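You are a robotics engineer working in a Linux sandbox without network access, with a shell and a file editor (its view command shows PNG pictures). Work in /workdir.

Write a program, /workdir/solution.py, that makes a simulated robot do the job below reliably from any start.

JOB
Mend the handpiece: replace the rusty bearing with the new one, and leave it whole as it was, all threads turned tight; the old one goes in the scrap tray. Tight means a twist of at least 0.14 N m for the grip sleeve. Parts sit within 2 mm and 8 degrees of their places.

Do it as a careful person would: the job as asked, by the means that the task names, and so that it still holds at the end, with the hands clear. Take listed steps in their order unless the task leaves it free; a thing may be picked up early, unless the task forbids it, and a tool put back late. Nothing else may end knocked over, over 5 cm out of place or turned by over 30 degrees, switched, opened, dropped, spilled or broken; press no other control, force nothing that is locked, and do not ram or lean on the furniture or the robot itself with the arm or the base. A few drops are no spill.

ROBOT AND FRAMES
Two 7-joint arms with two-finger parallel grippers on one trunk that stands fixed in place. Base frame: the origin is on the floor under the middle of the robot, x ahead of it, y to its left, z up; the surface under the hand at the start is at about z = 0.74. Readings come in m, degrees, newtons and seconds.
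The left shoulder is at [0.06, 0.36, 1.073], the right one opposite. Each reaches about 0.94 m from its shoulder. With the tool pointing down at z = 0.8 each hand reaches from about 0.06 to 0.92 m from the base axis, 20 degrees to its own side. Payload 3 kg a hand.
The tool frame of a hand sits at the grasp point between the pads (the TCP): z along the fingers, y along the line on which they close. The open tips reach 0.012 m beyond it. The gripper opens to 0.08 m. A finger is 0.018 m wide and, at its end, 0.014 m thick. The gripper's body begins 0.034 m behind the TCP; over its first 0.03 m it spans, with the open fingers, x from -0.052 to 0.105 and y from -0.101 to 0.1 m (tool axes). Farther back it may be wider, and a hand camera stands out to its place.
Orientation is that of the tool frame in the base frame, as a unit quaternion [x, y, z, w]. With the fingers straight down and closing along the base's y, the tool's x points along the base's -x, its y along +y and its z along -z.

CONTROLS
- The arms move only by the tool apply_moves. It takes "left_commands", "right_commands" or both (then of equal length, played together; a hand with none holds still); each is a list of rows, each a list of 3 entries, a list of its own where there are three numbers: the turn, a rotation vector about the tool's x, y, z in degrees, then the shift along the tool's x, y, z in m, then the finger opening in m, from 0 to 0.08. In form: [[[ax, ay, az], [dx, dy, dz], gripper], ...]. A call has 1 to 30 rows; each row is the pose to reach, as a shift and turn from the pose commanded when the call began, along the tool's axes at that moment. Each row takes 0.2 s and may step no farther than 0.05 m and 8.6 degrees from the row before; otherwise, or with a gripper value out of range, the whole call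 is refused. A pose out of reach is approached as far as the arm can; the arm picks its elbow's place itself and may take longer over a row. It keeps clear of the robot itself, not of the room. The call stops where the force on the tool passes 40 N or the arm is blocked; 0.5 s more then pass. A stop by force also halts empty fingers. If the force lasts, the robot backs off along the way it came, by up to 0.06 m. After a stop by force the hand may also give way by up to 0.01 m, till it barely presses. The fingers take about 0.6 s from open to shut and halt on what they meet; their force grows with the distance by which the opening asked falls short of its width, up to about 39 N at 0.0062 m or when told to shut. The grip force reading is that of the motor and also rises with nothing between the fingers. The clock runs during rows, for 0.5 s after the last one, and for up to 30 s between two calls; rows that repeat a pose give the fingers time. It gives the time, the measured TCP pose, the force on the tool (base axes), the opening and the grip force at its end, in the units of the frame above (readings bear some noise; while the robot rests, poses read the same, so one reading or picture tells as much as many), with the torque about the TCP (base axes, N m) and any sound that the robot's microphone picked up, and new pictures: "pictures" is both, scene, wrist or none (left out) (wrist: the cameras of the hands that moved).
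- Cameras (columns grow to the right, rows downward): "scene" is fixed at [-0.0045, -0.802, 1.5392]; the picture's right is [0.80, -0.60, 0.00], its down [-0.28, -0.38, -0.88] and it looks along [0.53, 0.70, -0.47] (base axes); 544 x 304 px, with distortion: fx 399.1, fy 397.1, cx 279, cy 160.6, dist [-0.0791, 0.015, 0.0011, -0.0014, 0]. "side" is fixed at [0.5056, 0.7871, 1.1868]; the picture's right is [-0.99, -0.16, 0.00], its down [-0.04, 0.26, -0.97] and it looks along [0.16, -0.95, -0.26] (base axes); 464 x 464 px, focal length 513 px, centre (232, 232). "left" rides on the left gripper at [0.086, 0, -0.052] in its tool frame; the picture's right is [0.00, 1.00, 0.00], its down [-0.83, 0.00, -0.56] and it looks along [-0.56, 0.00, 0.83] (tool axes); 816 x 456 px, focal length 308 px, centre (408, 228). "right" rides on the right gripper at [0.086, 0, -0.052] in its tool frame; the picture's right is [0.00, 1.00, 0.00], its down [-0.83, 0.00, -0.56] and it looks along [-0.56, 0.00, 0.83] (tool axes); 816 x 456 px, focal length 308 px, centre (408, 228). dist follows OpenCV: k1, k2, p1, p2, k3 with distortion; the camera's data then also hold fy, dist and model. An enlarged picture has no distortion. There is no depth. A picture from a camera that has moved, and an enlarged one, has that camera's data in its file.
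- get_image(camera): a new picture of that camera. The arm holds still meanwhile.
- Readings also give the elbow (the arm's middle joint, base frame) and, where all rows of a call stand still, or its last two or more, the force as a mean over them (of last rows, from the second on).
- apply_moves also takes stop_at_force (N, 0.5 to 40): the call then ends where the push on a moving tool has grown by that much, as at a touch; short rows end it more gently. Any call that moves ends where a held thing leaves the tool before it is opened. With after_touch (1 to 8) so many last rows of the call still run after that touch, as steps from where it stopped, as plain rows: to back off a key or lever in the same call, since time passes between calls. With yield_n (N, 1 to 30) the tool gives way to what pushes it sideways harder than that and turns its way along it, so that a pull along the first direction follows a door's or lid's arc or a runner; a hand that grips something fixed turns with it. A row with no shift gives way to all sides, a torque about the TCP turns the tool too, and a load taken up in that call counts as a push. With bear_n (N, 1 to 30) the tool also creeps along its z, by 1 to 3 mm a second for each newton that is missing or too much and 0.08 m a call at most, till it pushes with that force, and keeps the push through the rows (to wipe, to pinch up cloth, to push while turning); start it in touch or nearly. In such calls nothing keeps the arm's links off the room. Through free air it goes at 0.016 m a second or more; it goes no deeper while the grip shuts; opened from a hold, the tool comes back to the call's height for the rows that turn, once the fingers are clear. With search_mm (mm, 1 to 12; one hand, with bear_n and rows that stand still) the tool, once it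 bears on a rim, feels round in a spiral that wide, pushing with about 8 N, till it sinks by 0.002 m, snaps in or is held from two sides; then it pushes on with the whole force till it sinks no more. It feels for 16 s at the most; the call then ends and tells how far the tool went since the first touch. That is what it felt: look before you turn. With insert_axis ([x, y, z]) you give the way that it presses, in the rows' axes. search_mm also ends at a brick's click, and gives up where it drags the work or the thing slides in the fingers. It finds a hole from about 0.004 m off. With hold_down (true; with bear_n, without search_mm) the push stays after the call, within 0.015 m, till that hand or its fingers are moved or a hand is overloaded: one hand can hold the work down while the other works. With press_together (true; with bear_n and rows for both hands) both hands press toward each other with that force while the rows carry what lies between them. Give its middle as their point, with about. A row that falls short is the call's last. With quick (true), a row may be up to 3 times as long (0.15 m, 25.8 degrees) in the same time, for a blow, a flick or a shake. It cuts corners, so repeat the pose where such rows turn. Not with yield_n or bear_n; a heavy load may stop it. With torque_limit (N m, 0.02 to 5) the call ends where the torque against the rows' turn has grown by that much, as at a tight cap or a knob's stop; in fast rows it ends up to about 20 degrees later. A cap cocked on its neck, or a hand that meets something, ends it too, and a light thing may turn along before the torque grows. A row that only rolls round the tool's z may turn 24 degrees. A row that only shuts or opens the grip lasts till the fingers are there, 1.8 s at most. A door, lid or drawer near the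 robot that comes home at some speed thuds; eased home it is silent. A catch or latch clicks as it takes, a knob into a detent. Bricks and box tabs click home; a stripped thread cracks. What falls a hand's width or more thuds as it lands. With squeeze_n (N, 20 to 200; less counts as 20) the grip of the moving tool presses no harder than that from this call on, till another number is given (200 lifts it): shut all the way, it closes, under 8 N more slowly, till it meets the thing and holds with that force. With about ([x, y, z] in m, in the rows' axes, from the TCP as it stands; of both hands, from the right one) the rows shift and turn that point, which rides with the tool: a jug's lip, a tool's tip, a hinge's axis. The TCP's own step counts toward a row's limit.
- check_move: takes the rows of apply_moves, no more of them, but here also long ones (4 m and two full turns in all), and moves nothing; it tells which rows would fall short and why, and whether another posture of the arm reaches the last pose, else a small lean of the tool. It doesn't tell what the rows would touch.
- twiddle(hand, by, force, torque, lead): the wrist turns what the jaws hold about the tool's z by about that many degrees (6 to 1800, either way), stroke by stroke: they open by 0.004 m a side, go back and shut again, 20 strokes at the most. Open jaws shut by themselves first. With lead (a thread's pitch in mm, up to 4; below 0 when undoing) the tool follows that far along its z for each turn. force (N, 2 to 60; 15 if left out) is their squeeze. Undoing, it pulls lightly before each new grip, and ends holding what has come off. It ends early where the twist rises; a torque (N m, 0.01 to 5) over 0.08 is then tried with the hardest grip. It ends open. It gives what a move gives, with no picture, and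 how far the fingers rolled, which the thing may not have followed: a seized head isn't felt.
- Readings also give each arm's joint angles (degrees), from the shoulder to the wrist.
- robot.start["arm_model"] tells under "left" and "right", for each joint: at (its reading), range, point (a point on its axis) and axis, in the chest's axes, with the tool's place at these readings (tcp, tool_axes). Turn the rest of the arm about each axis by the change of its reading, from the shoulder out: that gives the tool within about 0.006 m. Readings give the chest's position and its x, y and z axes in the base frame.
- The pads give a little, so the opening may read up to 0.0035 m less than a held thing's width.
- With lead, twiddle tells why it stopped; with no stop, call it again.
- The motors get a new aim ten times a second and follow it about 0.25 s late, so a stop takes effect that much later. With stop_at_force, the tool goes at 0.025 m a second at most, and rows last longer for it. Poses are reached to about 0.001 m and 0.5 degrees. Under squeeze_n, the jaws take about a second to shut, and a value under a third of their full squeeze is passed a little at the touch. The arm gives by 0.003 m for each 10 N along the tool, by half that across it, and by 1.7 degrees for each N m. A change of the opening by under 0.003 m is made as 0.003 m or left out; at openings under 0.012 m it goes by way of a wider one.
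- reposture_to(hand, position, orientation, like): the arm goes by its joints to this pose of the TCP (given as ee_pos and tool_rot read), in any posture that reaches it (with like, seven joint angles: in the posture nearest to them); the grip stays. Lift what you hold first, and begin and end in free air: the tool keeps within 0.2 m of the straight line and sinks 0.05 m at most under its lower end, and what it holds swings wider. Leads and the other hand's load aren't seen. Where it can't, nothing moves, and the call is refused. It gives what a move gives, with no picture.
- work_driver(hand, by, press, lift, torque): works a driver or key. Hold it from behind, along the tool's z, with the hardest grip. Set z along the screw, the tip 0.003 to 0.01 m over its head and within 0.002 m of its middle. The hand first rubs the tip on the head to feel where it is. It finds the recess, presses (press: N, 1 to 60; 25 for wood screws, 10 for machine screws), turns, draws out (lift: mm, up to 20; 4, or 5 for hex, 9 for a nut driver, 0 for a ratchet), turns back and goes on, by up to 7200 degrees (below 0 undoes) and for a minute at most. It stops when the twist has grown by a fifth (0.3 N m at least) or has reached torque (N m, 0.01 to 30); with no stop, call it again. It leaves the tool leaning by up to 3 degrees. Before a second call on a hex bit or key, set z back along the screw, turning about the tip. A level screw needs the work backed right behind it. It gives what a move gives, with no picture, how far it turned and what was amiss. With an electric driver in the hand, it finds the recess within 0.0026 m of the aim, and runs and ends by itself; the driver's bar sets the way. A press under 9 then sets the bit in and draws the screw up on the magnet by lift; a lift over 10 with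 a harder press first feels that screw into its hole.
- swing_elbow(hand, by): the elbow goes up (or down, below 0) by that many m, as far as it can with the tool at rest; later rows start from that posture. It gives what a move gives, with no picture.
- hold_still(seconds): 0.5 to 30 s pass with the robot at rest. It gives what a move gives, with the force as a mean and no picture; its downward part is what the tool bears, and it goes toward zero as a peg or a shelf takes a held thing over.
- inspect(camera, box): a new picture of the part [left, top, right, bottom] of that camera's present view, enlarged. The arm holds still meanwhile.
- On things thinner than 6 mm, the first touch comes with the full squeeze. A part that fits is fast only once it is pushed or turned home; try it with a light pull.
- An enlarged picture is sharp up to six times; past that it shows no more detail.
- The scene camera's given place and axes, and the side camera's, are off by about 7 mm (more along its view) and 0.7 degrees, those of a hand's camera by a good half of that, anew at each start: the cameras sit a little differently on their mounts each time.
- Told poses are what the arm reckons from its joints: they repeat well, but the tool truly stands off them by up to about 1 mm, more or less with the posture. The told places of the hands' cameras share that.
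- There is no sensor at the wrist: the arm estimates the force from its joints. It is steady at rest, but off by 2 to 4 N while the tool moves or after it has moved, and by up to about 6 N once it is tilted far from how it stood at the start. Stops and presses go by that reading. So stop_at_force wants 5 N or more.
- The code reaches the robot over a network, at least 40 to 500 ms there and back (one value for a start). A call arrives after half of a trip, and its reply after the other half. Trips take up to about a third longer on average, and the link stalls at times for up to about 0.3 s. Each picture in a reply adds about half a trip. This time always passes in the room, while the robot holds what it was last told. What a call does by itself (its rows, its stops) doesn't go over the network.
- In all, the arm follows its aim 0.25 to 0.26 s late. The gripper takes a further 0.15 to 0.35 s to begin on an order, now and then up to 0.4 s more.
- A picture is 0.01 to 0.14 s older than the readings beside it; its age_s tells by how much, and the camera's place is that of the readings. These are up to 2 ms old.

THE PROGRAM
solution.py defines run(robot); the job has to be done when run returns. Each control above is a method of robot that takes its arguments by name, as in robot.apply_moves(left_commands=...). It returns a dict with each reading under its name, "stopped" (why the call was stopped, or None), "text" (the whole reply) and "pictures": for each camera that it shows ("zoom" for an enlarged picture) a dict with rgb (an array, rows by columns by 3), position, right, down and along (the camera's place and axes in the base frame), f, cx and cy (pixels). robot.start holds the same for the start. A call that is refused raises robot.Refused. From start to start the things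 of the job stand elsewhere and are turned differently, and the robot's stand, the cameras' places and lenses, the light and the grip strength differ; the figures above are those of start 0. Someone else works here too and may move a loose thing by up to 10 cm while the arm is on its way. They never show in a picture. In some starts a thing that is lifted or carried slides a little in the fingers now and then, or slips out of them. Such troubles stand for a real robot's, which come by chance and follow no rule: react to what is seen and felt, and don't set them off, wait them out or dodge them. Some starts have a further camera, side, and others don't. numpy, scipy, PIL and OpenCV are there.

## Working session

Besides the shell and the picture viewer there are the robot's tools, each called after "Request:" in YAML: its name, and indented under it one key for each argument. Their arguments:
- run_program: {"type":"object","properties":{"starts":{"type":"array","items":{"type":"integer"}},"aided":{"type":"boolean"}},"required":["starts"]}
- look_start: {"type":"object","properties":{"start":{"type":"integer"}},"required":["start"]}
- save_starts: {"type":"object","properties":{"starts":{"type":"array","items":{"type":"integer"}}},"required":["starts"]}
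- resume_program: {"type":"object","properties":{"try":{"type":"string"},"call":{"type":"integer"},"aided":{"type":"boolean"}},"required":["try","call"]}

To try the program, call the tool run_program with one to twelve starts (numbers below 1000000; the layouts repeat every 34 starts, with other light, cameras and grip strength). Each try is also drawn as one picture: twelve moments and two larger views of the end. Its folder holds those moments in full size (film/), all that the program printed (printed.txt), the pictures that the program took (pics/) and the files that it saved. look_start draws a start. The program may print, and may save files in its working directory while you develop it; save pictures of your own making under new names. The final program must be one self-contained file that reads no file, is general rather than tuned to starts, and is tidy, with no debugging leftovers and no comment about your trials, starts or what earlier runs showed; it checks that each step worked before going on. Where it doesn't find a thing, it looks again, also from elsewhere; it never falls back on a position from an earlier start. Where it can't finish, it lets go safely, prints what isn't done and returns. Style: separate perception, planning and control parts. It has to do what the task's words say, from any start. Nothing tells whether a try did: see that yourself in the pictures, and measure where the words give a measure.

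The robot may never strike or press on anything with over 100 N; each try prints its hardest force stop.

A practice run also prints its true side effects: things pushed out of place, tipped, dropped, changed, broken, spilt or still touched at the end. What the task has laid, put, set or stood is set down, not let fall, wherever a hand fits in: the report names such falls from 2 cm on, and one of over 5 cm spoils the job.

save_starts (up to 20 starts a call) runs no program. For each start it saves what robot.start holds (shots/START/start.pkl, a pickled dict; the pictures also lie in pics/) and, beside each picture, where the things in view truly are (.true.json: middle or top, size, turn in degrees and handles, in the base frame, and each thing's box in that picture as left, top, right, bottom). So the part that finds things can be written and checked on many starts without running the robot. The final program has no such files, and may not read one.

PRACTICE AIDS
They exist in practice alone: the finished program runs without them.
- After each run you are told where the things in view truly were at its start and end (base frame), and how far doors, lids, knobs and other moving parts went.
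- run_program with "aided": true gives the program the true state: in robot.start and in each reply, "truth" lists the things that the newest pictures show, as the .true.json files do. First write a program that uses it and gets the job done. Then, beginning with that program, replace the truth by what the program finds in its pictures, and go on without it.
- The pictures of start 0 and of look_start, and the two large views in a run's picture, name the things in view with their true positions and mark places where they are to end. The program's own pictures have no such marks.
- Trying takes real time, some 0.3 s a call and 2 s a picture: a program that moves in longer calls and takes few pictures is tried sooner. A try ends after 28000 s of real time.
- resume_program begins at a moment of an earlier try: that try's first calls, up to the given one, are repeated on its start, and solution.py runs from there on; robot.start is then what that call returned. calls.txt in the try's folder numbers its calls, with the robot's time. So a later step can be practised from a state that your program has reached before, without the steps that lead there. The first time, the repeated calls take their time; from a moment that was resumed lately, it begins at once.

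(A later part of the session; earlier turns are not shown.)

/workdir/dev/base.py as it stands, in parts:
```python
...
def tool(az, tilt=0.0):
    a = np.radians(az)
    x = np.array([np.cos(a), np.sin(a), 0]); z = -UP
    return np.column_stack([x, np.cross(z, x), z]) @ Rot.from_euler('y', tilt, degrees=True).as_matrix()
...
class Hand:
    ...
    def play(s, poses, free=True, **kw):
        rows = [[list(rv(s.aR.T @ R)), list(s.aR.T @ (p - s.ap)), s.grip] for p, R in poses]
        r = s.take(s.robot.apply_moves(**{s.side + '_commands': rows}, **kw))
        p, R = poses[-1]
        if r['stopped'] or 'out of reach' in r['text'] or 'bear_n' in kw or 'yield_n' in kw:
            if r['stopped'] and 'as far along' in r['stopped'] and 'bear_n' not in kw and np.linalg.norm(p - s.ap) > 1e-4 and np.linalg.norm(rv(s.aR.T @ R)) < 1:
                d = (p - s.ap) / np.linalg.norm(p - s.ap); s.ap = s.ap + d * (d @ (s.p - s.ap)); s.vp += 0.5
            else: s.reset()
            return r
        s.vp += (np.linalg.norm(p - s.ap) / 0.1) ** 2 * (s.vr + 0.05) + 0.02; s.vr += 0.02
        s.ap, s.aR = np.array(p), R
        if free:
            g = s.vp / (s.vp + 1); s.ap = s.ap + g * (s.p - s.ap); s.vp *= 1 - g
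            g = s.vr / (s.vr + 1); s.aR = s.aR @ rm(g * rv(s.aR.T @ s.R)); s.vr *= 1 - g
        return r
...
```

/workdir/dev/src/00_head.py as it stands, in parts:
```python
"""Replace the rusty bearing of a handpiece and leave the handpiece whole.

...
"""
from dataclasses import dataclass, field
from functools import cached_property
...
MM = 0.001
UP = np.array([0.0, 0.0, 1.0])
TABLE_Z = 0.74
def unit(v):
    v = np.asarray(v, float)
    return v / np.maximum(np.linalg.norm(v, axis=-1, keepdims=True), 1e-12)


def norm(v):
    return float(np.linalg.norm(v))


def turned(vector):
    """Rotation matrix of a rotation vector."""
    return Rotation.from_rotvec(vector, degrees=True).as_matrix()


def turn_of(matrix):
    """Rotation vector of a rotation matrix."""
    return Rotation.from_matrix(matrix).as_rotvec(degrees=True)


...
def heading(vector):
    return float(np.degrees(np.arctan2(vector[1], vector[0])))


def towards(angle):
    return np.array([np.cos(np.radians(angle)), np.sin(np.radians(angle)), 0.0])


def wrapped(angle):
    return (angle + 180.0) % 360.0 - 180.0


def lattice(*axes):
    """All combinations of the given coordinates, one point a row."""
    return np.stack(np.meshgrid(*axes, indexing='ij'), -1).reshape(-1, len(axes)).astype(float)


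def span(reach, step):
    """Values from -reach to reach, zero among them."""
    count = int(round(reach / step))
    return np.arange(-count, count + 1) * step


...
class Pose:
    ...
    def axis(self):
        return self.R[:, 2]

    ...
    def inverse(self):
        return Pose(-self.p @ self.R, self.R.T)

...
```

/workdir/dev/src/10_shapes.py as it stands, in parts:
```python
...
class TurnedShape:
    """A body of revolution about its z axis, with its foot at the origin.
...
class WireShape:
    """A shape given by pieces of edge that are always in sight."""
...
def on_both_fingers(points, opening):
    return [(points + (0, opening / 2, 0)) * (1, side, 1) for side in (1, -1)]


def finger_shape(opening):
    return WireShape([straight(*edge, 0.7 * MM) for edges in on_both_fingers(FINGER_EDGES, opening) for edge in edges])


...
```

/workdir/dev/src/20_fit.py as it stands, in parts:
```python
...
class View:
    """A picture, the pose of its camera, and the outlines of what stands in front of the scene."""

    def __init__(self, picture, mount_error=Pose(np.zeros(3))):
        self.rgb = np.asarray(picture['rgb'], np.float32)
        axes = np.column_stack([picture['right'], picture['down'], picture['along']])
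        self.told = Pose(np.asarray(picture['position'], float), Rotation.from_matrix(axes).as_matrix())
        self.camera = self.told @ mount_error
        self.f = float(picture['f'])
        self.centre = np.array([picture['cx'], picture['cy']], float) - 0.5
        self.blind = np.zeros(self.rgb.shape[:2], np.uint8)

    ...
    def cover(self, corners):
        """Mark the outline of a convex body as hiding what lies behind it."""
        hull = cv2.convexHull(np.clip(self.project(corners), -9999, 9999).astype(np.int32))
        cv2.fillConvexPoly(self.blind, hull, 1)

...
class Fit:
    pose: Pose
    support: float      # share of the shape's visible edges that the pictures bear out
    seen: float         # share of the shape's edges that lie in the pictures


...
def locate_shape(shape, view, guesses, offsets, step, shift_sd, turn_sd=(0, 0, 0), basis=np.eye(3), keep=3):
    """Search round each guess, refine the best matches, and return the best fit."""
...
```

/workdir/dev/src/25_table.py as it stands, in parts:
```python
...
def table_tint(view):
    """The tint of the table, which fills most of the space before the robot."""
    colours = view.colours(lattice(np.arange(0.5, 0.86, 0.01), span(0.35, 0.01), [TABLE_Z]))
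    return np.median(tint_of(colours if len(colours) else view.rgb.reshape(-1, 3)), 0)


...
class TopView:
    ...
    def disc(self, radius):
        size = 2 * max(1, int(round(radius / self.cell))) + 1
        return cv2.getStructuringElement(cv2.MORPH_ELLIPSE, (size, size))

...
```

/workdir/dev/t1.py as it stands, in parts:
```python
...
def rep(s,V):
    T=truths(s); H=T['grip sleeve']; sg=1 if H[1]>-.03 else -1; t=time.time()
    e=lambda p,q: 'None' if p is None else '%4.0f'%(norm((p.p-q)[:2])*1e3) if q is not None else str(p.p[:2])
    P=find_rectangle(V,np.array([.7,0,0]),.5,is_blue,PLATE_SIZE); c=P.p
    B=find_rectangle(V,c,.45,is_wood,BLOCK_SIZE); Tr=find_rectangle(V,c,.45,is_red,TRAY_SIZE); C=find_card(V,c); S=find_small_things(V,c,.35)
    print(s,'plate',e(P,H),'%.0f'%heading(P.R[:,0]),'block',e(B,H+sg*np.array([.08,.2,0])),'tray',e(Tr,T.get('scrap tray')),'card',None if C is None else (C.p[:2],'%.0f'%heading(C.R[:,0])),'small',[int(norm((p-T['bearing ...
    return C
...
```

```bash
cd /workdir/dev; python3 - <<'E'
import re
s=open('src/00_head.py').read()
s=s.replace("from dataclasses import dataclass, field","from dataclasses import dataclass, field, replace")
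open('src/00_head.py','w').write(s)
s=open('src/20_fit.py').read()
s=s.replace('''    def __init__(self, picture, mount_error=Pose(np.zeros(3))):
''','''    def __init__(self, picture, mount_error=Pose(np.zeros(3))):
''').replace('''        self.camera = self.told @ mount_error
''','''        self.camera = self.told @ mount_error
        self.tool = self.told @ CAMERA_MOUNT.inverse()
        self.table_tint = np.zeros(3)
''')
open('src/20_fit.py','w').write(s)
E
cat > src/15_parts.py <<'E'


def bearing_shape(radius, height, seal_outer, seal_inner):
    edge = radius - 0.27
    return TurnedShape([(edge, 0), (radius, 0.27), (radius, height - 0.27), (edge, height)],
                       [(3.2, height), (3.2, 0)], [(ring, height) for ring in (edge, seal_outer, seal_inner, 3.2)])


def bur_shape(shank_from):
    """The bur, leaving out the end of the shank that is sunk in something."""
    outside = [(1.17, shank_from), (1.17, 33.6), (2.3, 33.9), (3.05, 35.6), (3.05, 43), (2.3, 46), (0.8, 48.3)]
    return TurnedShape(outside, [(0, 48.3), (0, shank_from)], [(1.17, 30.5)])


@dataclass(frozen=True, eq=False)
class Part:
    name: str
    shape: TurnedShape
    seat: float         # height of its foot in the whole handpiece
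    grip: float         # height of the TCP over its foot while it is held
    mouth: float        # height of its foot when it first meets the handpiece on the way on

    @property
    def width(self):
        return 2 * self.shape.radius

    @property
    def opening(self):
        return self.width + 0.011


SPINDLE_TOP = 0.882
HANDPIECE_TOP = 0.917
LOWEST_TCP_OVER_SPINDLE = 0.8485
HOLE_DEPTH = 0.015
TRAY_FLOOR = 0.744
CARD_LEAN = 30.0

BUR = Part('bur', bur_shape(0), 0.868, 0.0425, 0.890)
CONE = Part('nose cone',
            TurnedShape([(11.5, 0), (11.5, 10.9), (4.6, 26.4), (3.8, 27)],
                        [(1.9, 27), (1.9, 22), (4, 20), (9, 6), (9, 0)], [(1.9, 27)]), 0.863, 0.014, 0.869)
SLEEVE = Part('grip sleeve',
              TurnedShape([(13.5, 0), (13.5, 23.2), (11.46, 48), (8.96, 48), (8.96, 54)],
                          [(7.85, 54), (7.85, 40), (11, 10), (11, 0)],
                          [(11.46, 48), (8.96, 48), (8.96, 54), (7.85, 54)]), 0.815, 0.0355, 0.833)
FRONT_BEARING = Part('front bearing', bearing_shape(7.5, 6.05, 6.13, 4.77), 0.855, 0.013, SPINDLE_TOP)
SPRING = Part('spring',
              TurnedShape([(5.2, 0), (5.77, 0.23), (6, 0.8), (6, 9.2), (5.77, 9.77), (5.2, 10)],
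                          [(4.4, 9.2), (4.4, 0.8)], [(4.4, 9.2)]), 0.845, 0.0135, SPINDLE_TOP)
SPACER = Part('spacer', TurnedShape([(6, 0), (6, 12)], [(3.38, 12), (3.38, 0)], [(3.38, 12), (5.88, 12)]),
              0.833, 0.0165, SPINDLE_TOP)
RUSTY_BEARING = Part('rusty bearing', bearing_shape(8.5, 7, 7.1, 4.72), 0.826, 0.0135, SPINDLE_TOP)
NEW_BEARING = replace(RUSTY_BEARING, name='new bearing')

SUNK_BUR = bur_shape(23)
HOLE_PLACES = lattice([-0.018, 0, 0.018], [0], [BLOCK_SIZE[2]])
HOLES = WireShape([(place + points, tangents) for place in HOLE_PLACES
                   for points, tangents in [SUNK_BUR.arc(1.75 * MM, 0, 0, 2 * np.pi)]])
E
cat > src/28_locate.py <<'E'


# ======================================================================================
# Perception: finding the parts
# ======================================================================================

def measure_mount(picture, opening):
    """How a hand's camera sits off its told place, judged by the fingers, and how well they were seen."""
    view = View(picture)
    offsets = lattice(span(0.008, 0.0007), span(0.008, 0.0007), span(0.012, 0.001)) @ view.told.R.T
    fit = locate_shape(finger_shape(opening), view, [view.tool], offsets, 0.0007, [0.003] * 3, [0.2] * 3)
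    return CAMERA_MOUNT.inverse() @ fit.pose.inverse() @ view.told, fit.support


def locate_on_level(shape, view, guess, reach, lean=0.0):
    """A shape that stands at a known height, within some reach of a guess."""
    step = max(0.4 * MM, reach / 30)
    offsets = lattice(span(reach, step), span(reach, step), [0])
    return locate_shape(shape, view, [guess], offsets, step, [0.003, 0.003, 0.0002], [lean, lean, 0])


def locate_on_axis(shape, view, axis, lowest, highest):
    """A shape that sits on the spindle with its foot between two heights."""
    offsets = lattice(span(0.0004, 0.0004), span(0.0004, 0.0004), np.arange(lowest, highest, 0.0004))
    return locate_shape(shape, view, [Pose(at_height(axis, 0)).raised(lowest)], offsets - lowest * UP, 0.0004,
                        [0.0001, 0.0001, 0.003], [1, 1, 0])


@dataclass(frozen=True)
class Hold:
    """How a part sits in the fingers: its foot in the tool frame, and the hand's tilt that sets it upright."""
    part: Part
    foot: np.ndarray
    tilt: float

    @property
    def pose(self):
        return Pose(self.foot, turned([0, -self.tilt, 0]) @ np.diag([1.0, -1, -1]))


def locate_in_fingers(view, expected, slide=0.002, turns=(0,)):
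    """Fit a held part near the way it is expected to sit.  Returns the hold and its support."""
    shape, pose = expected.part.shape, view.tool @ expected.pose
    guesses = [pose.swung(turned(view.tool.R[:, 1] * turn), view.tool.p) for turn in turns]
    step = max(0.4 * MM, slide / 20)
    offsets = lattice(span(slide, step), span(0.0004, 0.0004), span(slide, step)) @ view.tool.R.T
    fit = locate_shape(shape, view, guesses, offsets, step, [0.002, 0.0003, 0.0005], [0.5, 2, 0], view.tool.R)
    held = view.tool.inverse() @ fit.pose
    return Hold(expected.part, held.p, float(np.degrees(np.arctan2(held.axis[0], -held.axis[2])))), fit.support


def locate_holes(view, block):
    """Pose of the block, made exact by the rims of its holes."""
    guesses = [block.swung(turned(UP * turn), block.p) for turn in (-6, -3, 0, 3, 6)]
    offsets = lattice(span(0.007, 0.0005), span(0.007, 0.0005), [0])
    return locate_shape(HOLES, view, guesses, offsets, 0.0005, [0.002, 0.002, 0], [0, 0, 3], keep=1)
E
cat > src/40_plan.py <<'E'


# ======================================================================================
# Planning
# ======================================================================================

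TRAVEL_Z = 0.965
AMPLE_CLEARANCE = 0.015
LEAST_CLEARANCE = 0.002


@dataclass(frozen=True)
class Stance:
    """A pose of the tool: the heading of its camera side, and the tilt of the fingers toward that side."""
    p: np.ndarray
    azimuth: float
    tilt: float = 0.0

    @cached_property
    def pose(self):
        return Pose(self.p, turned(UP * self.azimuth) @ np.diag([1.0, -1, -1]) @ turned([0, self.tilt, 0]))

    def at_height(self, z):
        return replace(self, p=at_height(self.p, z))

    def raised(self, height):
        return self.at_height(self.p[2] + height)

    def bringing(self, tool_point, place):
        """The same orientation, with a point that rides on the tool brought to a place."""
        return replace(self, p=place - self.pose.R @ tool_point)

    def swung(self, angle, axis):
        return Stance(axis + turned(UP * angle) @ (self.p - axis), self.azimuth + angle, self.tilt)

    def toward(self, other, share):
        return Stance(self.p + share * (other.p - self.p), self.azimuth + share * (other.azimuth - self.azimuth),
                      self.tilt + share * (other.tilt - self.tilt))


def steps_between(start, end, speed):
    """Evenly paced stances that lead from one stance to another within the limits of a row."""
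    turn = np.hypot(end.azimuth - start.azimuth, end.tilt - start.tilt)
    count = int(np.ceil(max(norm(end.p - start.p) / speed, turn / 7.5, 1)))
    return [start.toward(end, step / count) for step in range(1, count + 1)]


class Limb:
    """What an arm can reach, and where its links then are."""
    UPPER_ARM, FOREARM, STRETCH = 0.327, 0.393, 0.708

    def __init__(self, side, start):
        model = start['arm_model'][side]
        self.shoulder = np.array(start['chest position']) + np.array(model['point'][1]) @ np.array(start['chest axes'])
        self.sign = 1 if side == 'left' else -1
        self.roll_range = model['range'][6]

    def azimuth_at(self, point, roll):
        """The hand's azimuth over a point, for an angle of the arm's last joint."""
        return heading(point - self.shoulder) + 180 + self.sign * roll

    def azimuths(self, point, spare=0.0):
        low, high = self.roll_range
        return [self.azimuth_at(point, roll) for roll in np.arange(low + 14 + spare, high - 13 - spare, 10)]

    def wrist(self, pose):
        flange = pose.p - 0.207 * pose.axis
        outward = flange - self.shoulder
        return flange - 0.088 * unit(outward - pose.axis * (outward @ pose.axis))

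    def reaches(self, stance):
        return norm(self.wrist(stance.pose) - self.shoulder) < self.STRETCH

    def links(self, pose):
        """Middles of spheres that cover the wrist and the forearm, with the elbow up."""
        wrist = self.wrist(pose)
        inward, distance = unit(self.shoulder - wrist), norm(self.shoulder - wrist)
        along = (self.FOREARM ** 2 - self.UPPER_ARM ** 2 + distance ** 2) / (2 * distance)
        rise = np.sqrt(max(self.FOREARM ** 2 - along ** 2, 0))
        forearm = along * inward + rise * unit(UP - inward * inward[2])
        return np.vstack([pose.p - np.outer([0.16, 0.22], pose.axis), wrist + np.outer(np.linspace(0, 1, 7), forearm)])


def hand_boxes(opening):
    """Lower and upper corners, in the tool frame, of the fingertips, fingers, palm, its back, and the camera."""
    tips, fingers = opening / 2 + 0.0145, opening / 2 + 0.028
    return np.array([[(-0.009, -tips, -0.006), (0.009, tips, 0.012)],
                     [(-0.010, -fingers, -0.034), (0.010, fingers, -0.006)],
                     [(-0.022, -0.104, -0.125), (0.033, 0.104, -0.034)],
                     [(-0.054, -0.025, -0.085), (-0.022, 0.025, -0.044)],
                     [(0.033, -0.028, -0.105), (0.114, 0.028, -0.048)]])


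def clearance(limb, stance, opening, obstacles):
    """The least distance from the hand and forearm to a cloud of points, and from the hand's body to the table."""
    pose, boxes = stance.pose, hand_boxes(opening)
    middles, halves = boxes.mean(1), (boxes[:, 1] - boxes[:, 0]) / 2
    beyond = abs(pose.local(obstacles)[:, None] - middles) - halves
    to_hand = (np.linalg.norm(np.maximum(beyond, 0), axis=2) + np.minimum(beyond.max(2), 0)).min()
    to_links = np.linalg.norm(obstacles[:, None] - limb.links(pose), axis=2).min() - 0.078
    to_table = (pose.place(middles)[2:, 2] - halves[2:] @ abs(pose.R[2])).min() - TABLE_Z
    return min(to_hand, to_links, to_table)


def box_points(pose, size, hollow=False):
    length, width, height = size
    points = lattice(np.linspace(-length / 2, length / 2, 13), np.linspace(-width / 2, width / 2, 11),
                     np.linspace(height, 0, int(height / 0.02) + 1, endpoint=False))
    on_rim = (abs(points[:, :2]) > np.array([length, width]) / 2 - MM).any(1)
    return pose.place(points[on_rim] if hollow else points)


def column_points(pose, radius, length):
    ring = np.array([radius * towards(angle) for angle in range(0, 360, 45)])
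    return pose.place((ring[:, None] + np.outer(np.linspace(0, length, int(length / 0.012) + 2), UP)).reshape(-1, 3))


@dataclass
class Bench:
    """What is known of the things on the table."""
    plate: Pose
    card: Pose
    tray: Pose
    block: Pose
    floor_plan: TopView
    loose: dict = field(default_factory=dict)       # the pose of each part that is off the handpiece

    def obstacles(self, without=None, handpiece=True):
        clouds = [box_points(self.plate, PLATE_SIZE), box_points(self.plate, (0.056, 0.056, 0.046), hollow=True),
                  box_points(self.tray, TRAY_SIZE, hollow=True), box_points(self.block, BLOCK_SIZE)]
        if handpiece:
            clouds.append(column_points(self.plate, SLEEVE.shape.radius, HANDPIECE_TOP - TABLE_Z))
        if self.card is not None:
            sheet = lattice([0], span(CARD_SIZE[0] / 2 + 0.006, 0.018), np.linspace(0, CARD_SIZE[2], 20))
            clouds.append(self.card.place(sheet + np.outer(sheet[:, 2], [np.tan(np.radians(CARD_LEAN)), 0, 0])))
        clouds += [column_points(pose, part.shape.radius, part.shape.length)
                   for part, pose in self.loose.items() if part is not without]
        return np.vstack(clouds)

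    def free_spots(self, part, near):
        """Bare places for a part that leave room to work at the other things, the nearest first."""
        plan = self.floor_plan
        bare = cv2.erode(plan.table.astype(np.uint8), plan.disc(0.035))[::5, ::5] > 0
        spots = plan.points[::5, ::5][bare]
        room = 0.045 + 1.5 * part.shape.length
        keep_off = [(self.plate.p, 0.09), (self.tray.p, room + 0.05), (self.block.p, room + 0.02)]
        keep_off += [(pose.p, room if other is NEW_BEARING else 0.05) for other, pose in self.loose.items()
                     if other is not part]
        for place, distance in keep_off:
            spots = spots[np.linalg.norm((spots - place)[:, :2], axis=1) > distance]
        return spots[np.linalg.norm(spots - near, axis=1).argsort()]


def choose_stance(limb, candidates, opening, obstacles, sweep=lambda stance: [stance]):
    """The first candidate with ample room, else the one with the most; None if none will do.

    `sweep` gives the stances that the hand will pass through when it works from a candidate.
    """
    best, most = None, LEAST_CLEARANCE
    for stance in candidates:
        if all(limb.reaches(passed) for passed in sweep(stance)):
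            room = min(clearance(limb, passed, opening, obstacles) for passed in sweep(stance))
            if room >= AMPLE_CLEARANCE:
                return stance
            if room > most + MM:
                best, most = stance, room
    return best


def stances_over(limb, place, tilts, liked_azimuth, spare_roll=0.0):
    """Stances with the TCP at a place: by the order of the tilts, then by nearness to an azimuth."""
    azimuths = sorted(limb.azimuths(place, spare_roll), key=lambda azimuth: abs(azimuth - liked_azimuth))
    return [Stance(place, azimuth, tilt) for tilt in tilts for azimuth in azimuths]


def tip_edge(tilt):
    """The lowest edge of the fingertips, in the tool frame."""
    return np.array([-0.009 * np.sign(tilt), 0, 0.012])


def above_surface(stance, z):
    """The stance, raised as far as its fingertips need to stay off a surface."""
    return stance.raised(max(0.0, z + 0.001 - stance.pose.place(tip_edge(stance.tilt))[2]))
E
cat > src/50_control.py <<'E'


# ======================================================================================
# Control
# ======================================================================================

class Trouble(Exception):
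    """A step did not work."""


class Arm:
    """One arm with its gripper and camera."""
    GIVE = 0.00055      # how far the hand yields upright for each newton

    def __init__(self, robot, side):
        self.robot, self.side = robot, side
        self.limb = Limb(side, robot.start)
        self.read(robot.start)
        self.trust_reading()
        self.opening = min(self.width, 0.08)
        self.hold = None
        self.mount_error, self.mount_support = measure_mount(robot.start['pictures'][side], self.width)
        self.table_tint = table_tint(View(robot.start['pictures'][side], self.mount_error))

    # Readings

    def read(self, reply):
        self.pose = Pose(np.array(reply[f'{self.side}_ee_pos']),
                         Rotation.from_quat(reply[f'{self.side}_tool_rot']).as_matrix())
        self.width = reply[f'{self.side}_width']
        self.roll = reply[f'{self.side}_joint angles'][6]
        self.stopped = reply['stopped']
        self.sounds = ' '.join(line for line in reply['text'].splitlines() if line.startswith('heard'))
        self.fell_short = 'out of reach' in reply['text']

    def trust_reading(self):
        """Rows count from the pose last commanded, which is not told; take the measured pose for it."""
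        self.aim, self.aim_doubt, self.turn_doubt = self.pose, 1.0, 1.0

    @property
    def stance(self):
        by_joint = self.limb.azimuth_at(self.aim.p, self.roll)
        azimuth = by_joint + wrapped(heading(self.aim.R[:, 1]) + 90 - by_joint)
        tilt = np.degrees(np.arctan2(self.aim.R[2, 0], -self.aim.R[2, 2]))
        return Stance(self.aim.p, azimuth, float(tilt))

    @property
    def lag(self):
        """How far the hand stands above its aim."""
        return self.pose.p[2] - self.aim.p[2]

    def grips(self, part):
        return self.opening == 0 and -0.0036 < self.width - part.width < 0.001

    # Pictures

    def view_of(self, picture):
        view = View(picture, self.mount_error)
        view.table_tint = self.table_tint
        for block in FINGER_BLOCKS:
            for corners in on_both_fingers(block, self.width):
                view.cover(view.tool.place(corners))
        return view

    def look(self):
        return self.view_of(self.robot.get_image(camera=self.side)['pictures'][self.side])

    def zoom(self, point, size):
        """An enlarged picture that shows a field of the given size round a point."""
        whole = self.robot.start['pictures'][self.side]
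        frame = np.array(np.shape(whole['rgb'])[1::-1], float)
        local = (self.pose @ CAMERA_MOUNT).local(point)
        scale = whole['f'] / max(local[2], 0.02)
        half = frame / 2 * np.clip(scale * size / frame[1], 1 / 6, 0.95)
        middle = np.clip(scale * local[:2] + (whole['cx'], whole['cy']), half, frame - half)
        box = [int(round(edge)) for edge in (*(middle - half), *(middle + half))]
        return self.view_of(self.robot.inspect(camera=self.side, box=box)['pictures']['zoom'])

    def check_mount(self):
        """Measure the camera's place again, against the present background, unless it is sure already."""
        if self.mount_support < 0.8 and self.opening > 0:
            picture = self.robot.get_image(camera=self.side)['pictures'][self.side]
            error, support = measure_mount(picture, self.width)
            if support > self.mount_support:
                self.mount_error, self.mount_support = error, support

    # Motion

    def play(self, stances, free=True):
        """Send stances as rows.  After a move through free air the reading mends the reckoned aim."""
        for first in range(0, len(stances), 30):
            poses = [stance.pose for stance in stances[first:first + 30]]
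            steps = [self.aim.inverse() @ pose for pose in poses]
            rows = [[turn_of(step.R).tolist(), step.p.tolist(), self.opening] for step in steps]
            self.read(self.robot.apply_moves(**{f'{self.side}_commands': rows}))
            if self.stopped or self.fell_short:
                self.trust_reading()
                if self.stopped:
                    raise Trouble(f'the {self.side} hand was stopped: {self.stopped}')
                return
            self.aim = poses[-1]
            self.aim_doubt += (norm(steps[-1].p) / 0.1) ** 2 * (self.turn_doubt + 0.05) + 0.02
            self.turn_doubt += 0.02
            if free:
                self.aim_doubt /= self.aim_doubt + 1
                self.turn_doubt /= self.turn_doubt + 1
                self.aim = Pose(self.aim.p + self.aim_doubt * (self.pose.p - self.aim.p),
                                self.aim.R @ turned(self.turn_doubt * turn_of(self.aim.R.T @ self.pose.R)))

    def move(self, *stances, speed=0.03, free=True):
        path = [self.stance]
        for stance in stances:
            path += steps_between(path[-1], stance, speed)
        self.play(path[1:], free)

    def travel(self, goal):
        """Go up, across and down to a stance."""
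        here = self.stance
        if norm((goal.p - here.p)[:2]) < 0.004 and np.hypot(goal.azimuth - here.azimuth, goal.tilt - here.tilt) < 3:
            self.move(goal)
        else:
            height = max(TRAVEL_Z, goal.p[2])
            self.move(here.at_height(max(height, here.p[2])), goal.at_height(height), goal)
        if norm(self.pose.p - goal.p) > 0.006:
            self.move(goal)
        if norm(self.pose.p - goal.p) > 0.006:
            raise Trouble(f'the {self.side} hand cannot reach {goal.p.round(3)}')

    def settle(self, goal, tolerance=0.0003):
        """Come to a stance exactly; small wiggles get the joints over their friction."""
        self.travel(goal)
        for wiggle in range(8):
            error = goal.p - self.pose.p
            if norm(error[:2]) < tolerance and abs(error[2]) < 0.0006:
                return
            self.play([replace(goal, p=goal.p + MM * (towards(137 * wiggle) + 2 * UP)), goal, goal])

    def set_jaws(self, opening):
        """Open to a width, or shut with the whole force if it is 0."""
        if opening != self.opening:
            self.opening = opening
            self.play([self.stance] * 4, free=False)

    def feel_down(self, stance, force, step=0.0015, until_sound=False):
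        """Go down in short steps till the hand is at a stance (True) or bears with a force (False)."""
        while self.pose.p[2] > stance.p[2] + 0.0005:
            if self.lag > force * self.GIVE:
                return False
            self.play([stance.at_height(self.aim.p[2] - step)] * 2, free=False)
            if until_sound and self.sounds:
                break
        return True

    def relax(self):
        """Stop pushing or pulling."""
        self.move(self.stance.at_height(self.pose.p[2]), speed=0.004, free=False)

    def wring(self, stance, axis, swing, end_z, pitch):
        """Turn to and fro about the spindle while the aim moves to a height, by `pitch` for each degree turned.

        The turning uses up most of the friction of a tight fit, so the part does not slide in the fingers.
        """
        quarter = np.linspace(0, swing, int(np.ceil(swing / 8)) + 1)
        angles = np.concatenate([quarter[1:], quarter[-2::-1], -quarter[1:], -quarter[-2::-1]])
        start_z = self.aim.p[2]
        angles = np.tile(angles, int(np.ceil(abs(end_z - start_z) / (4 * swing * pitch))))
        heights = np.linspace(start_z, end_z, len(angles) + 1)[1:]
        self.play([stance.swung(angle, axis).at_height(z) for angle, z in zip(angles, heights)], free=False)

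    def twiddle(self, **options):
        """Turn a thread stroke by stroke.  Returns why the turning stopped, or None."""
        self.read(self.robot.twiddle(hand=self.side, force=30, **options))
        self.trust_reading()
        self.opening = 0.0 if self.width < SLEEVE.width + 0.001 else min(self.width, 0.08)
        return self.stopped
E
```

```text
(no output)
```

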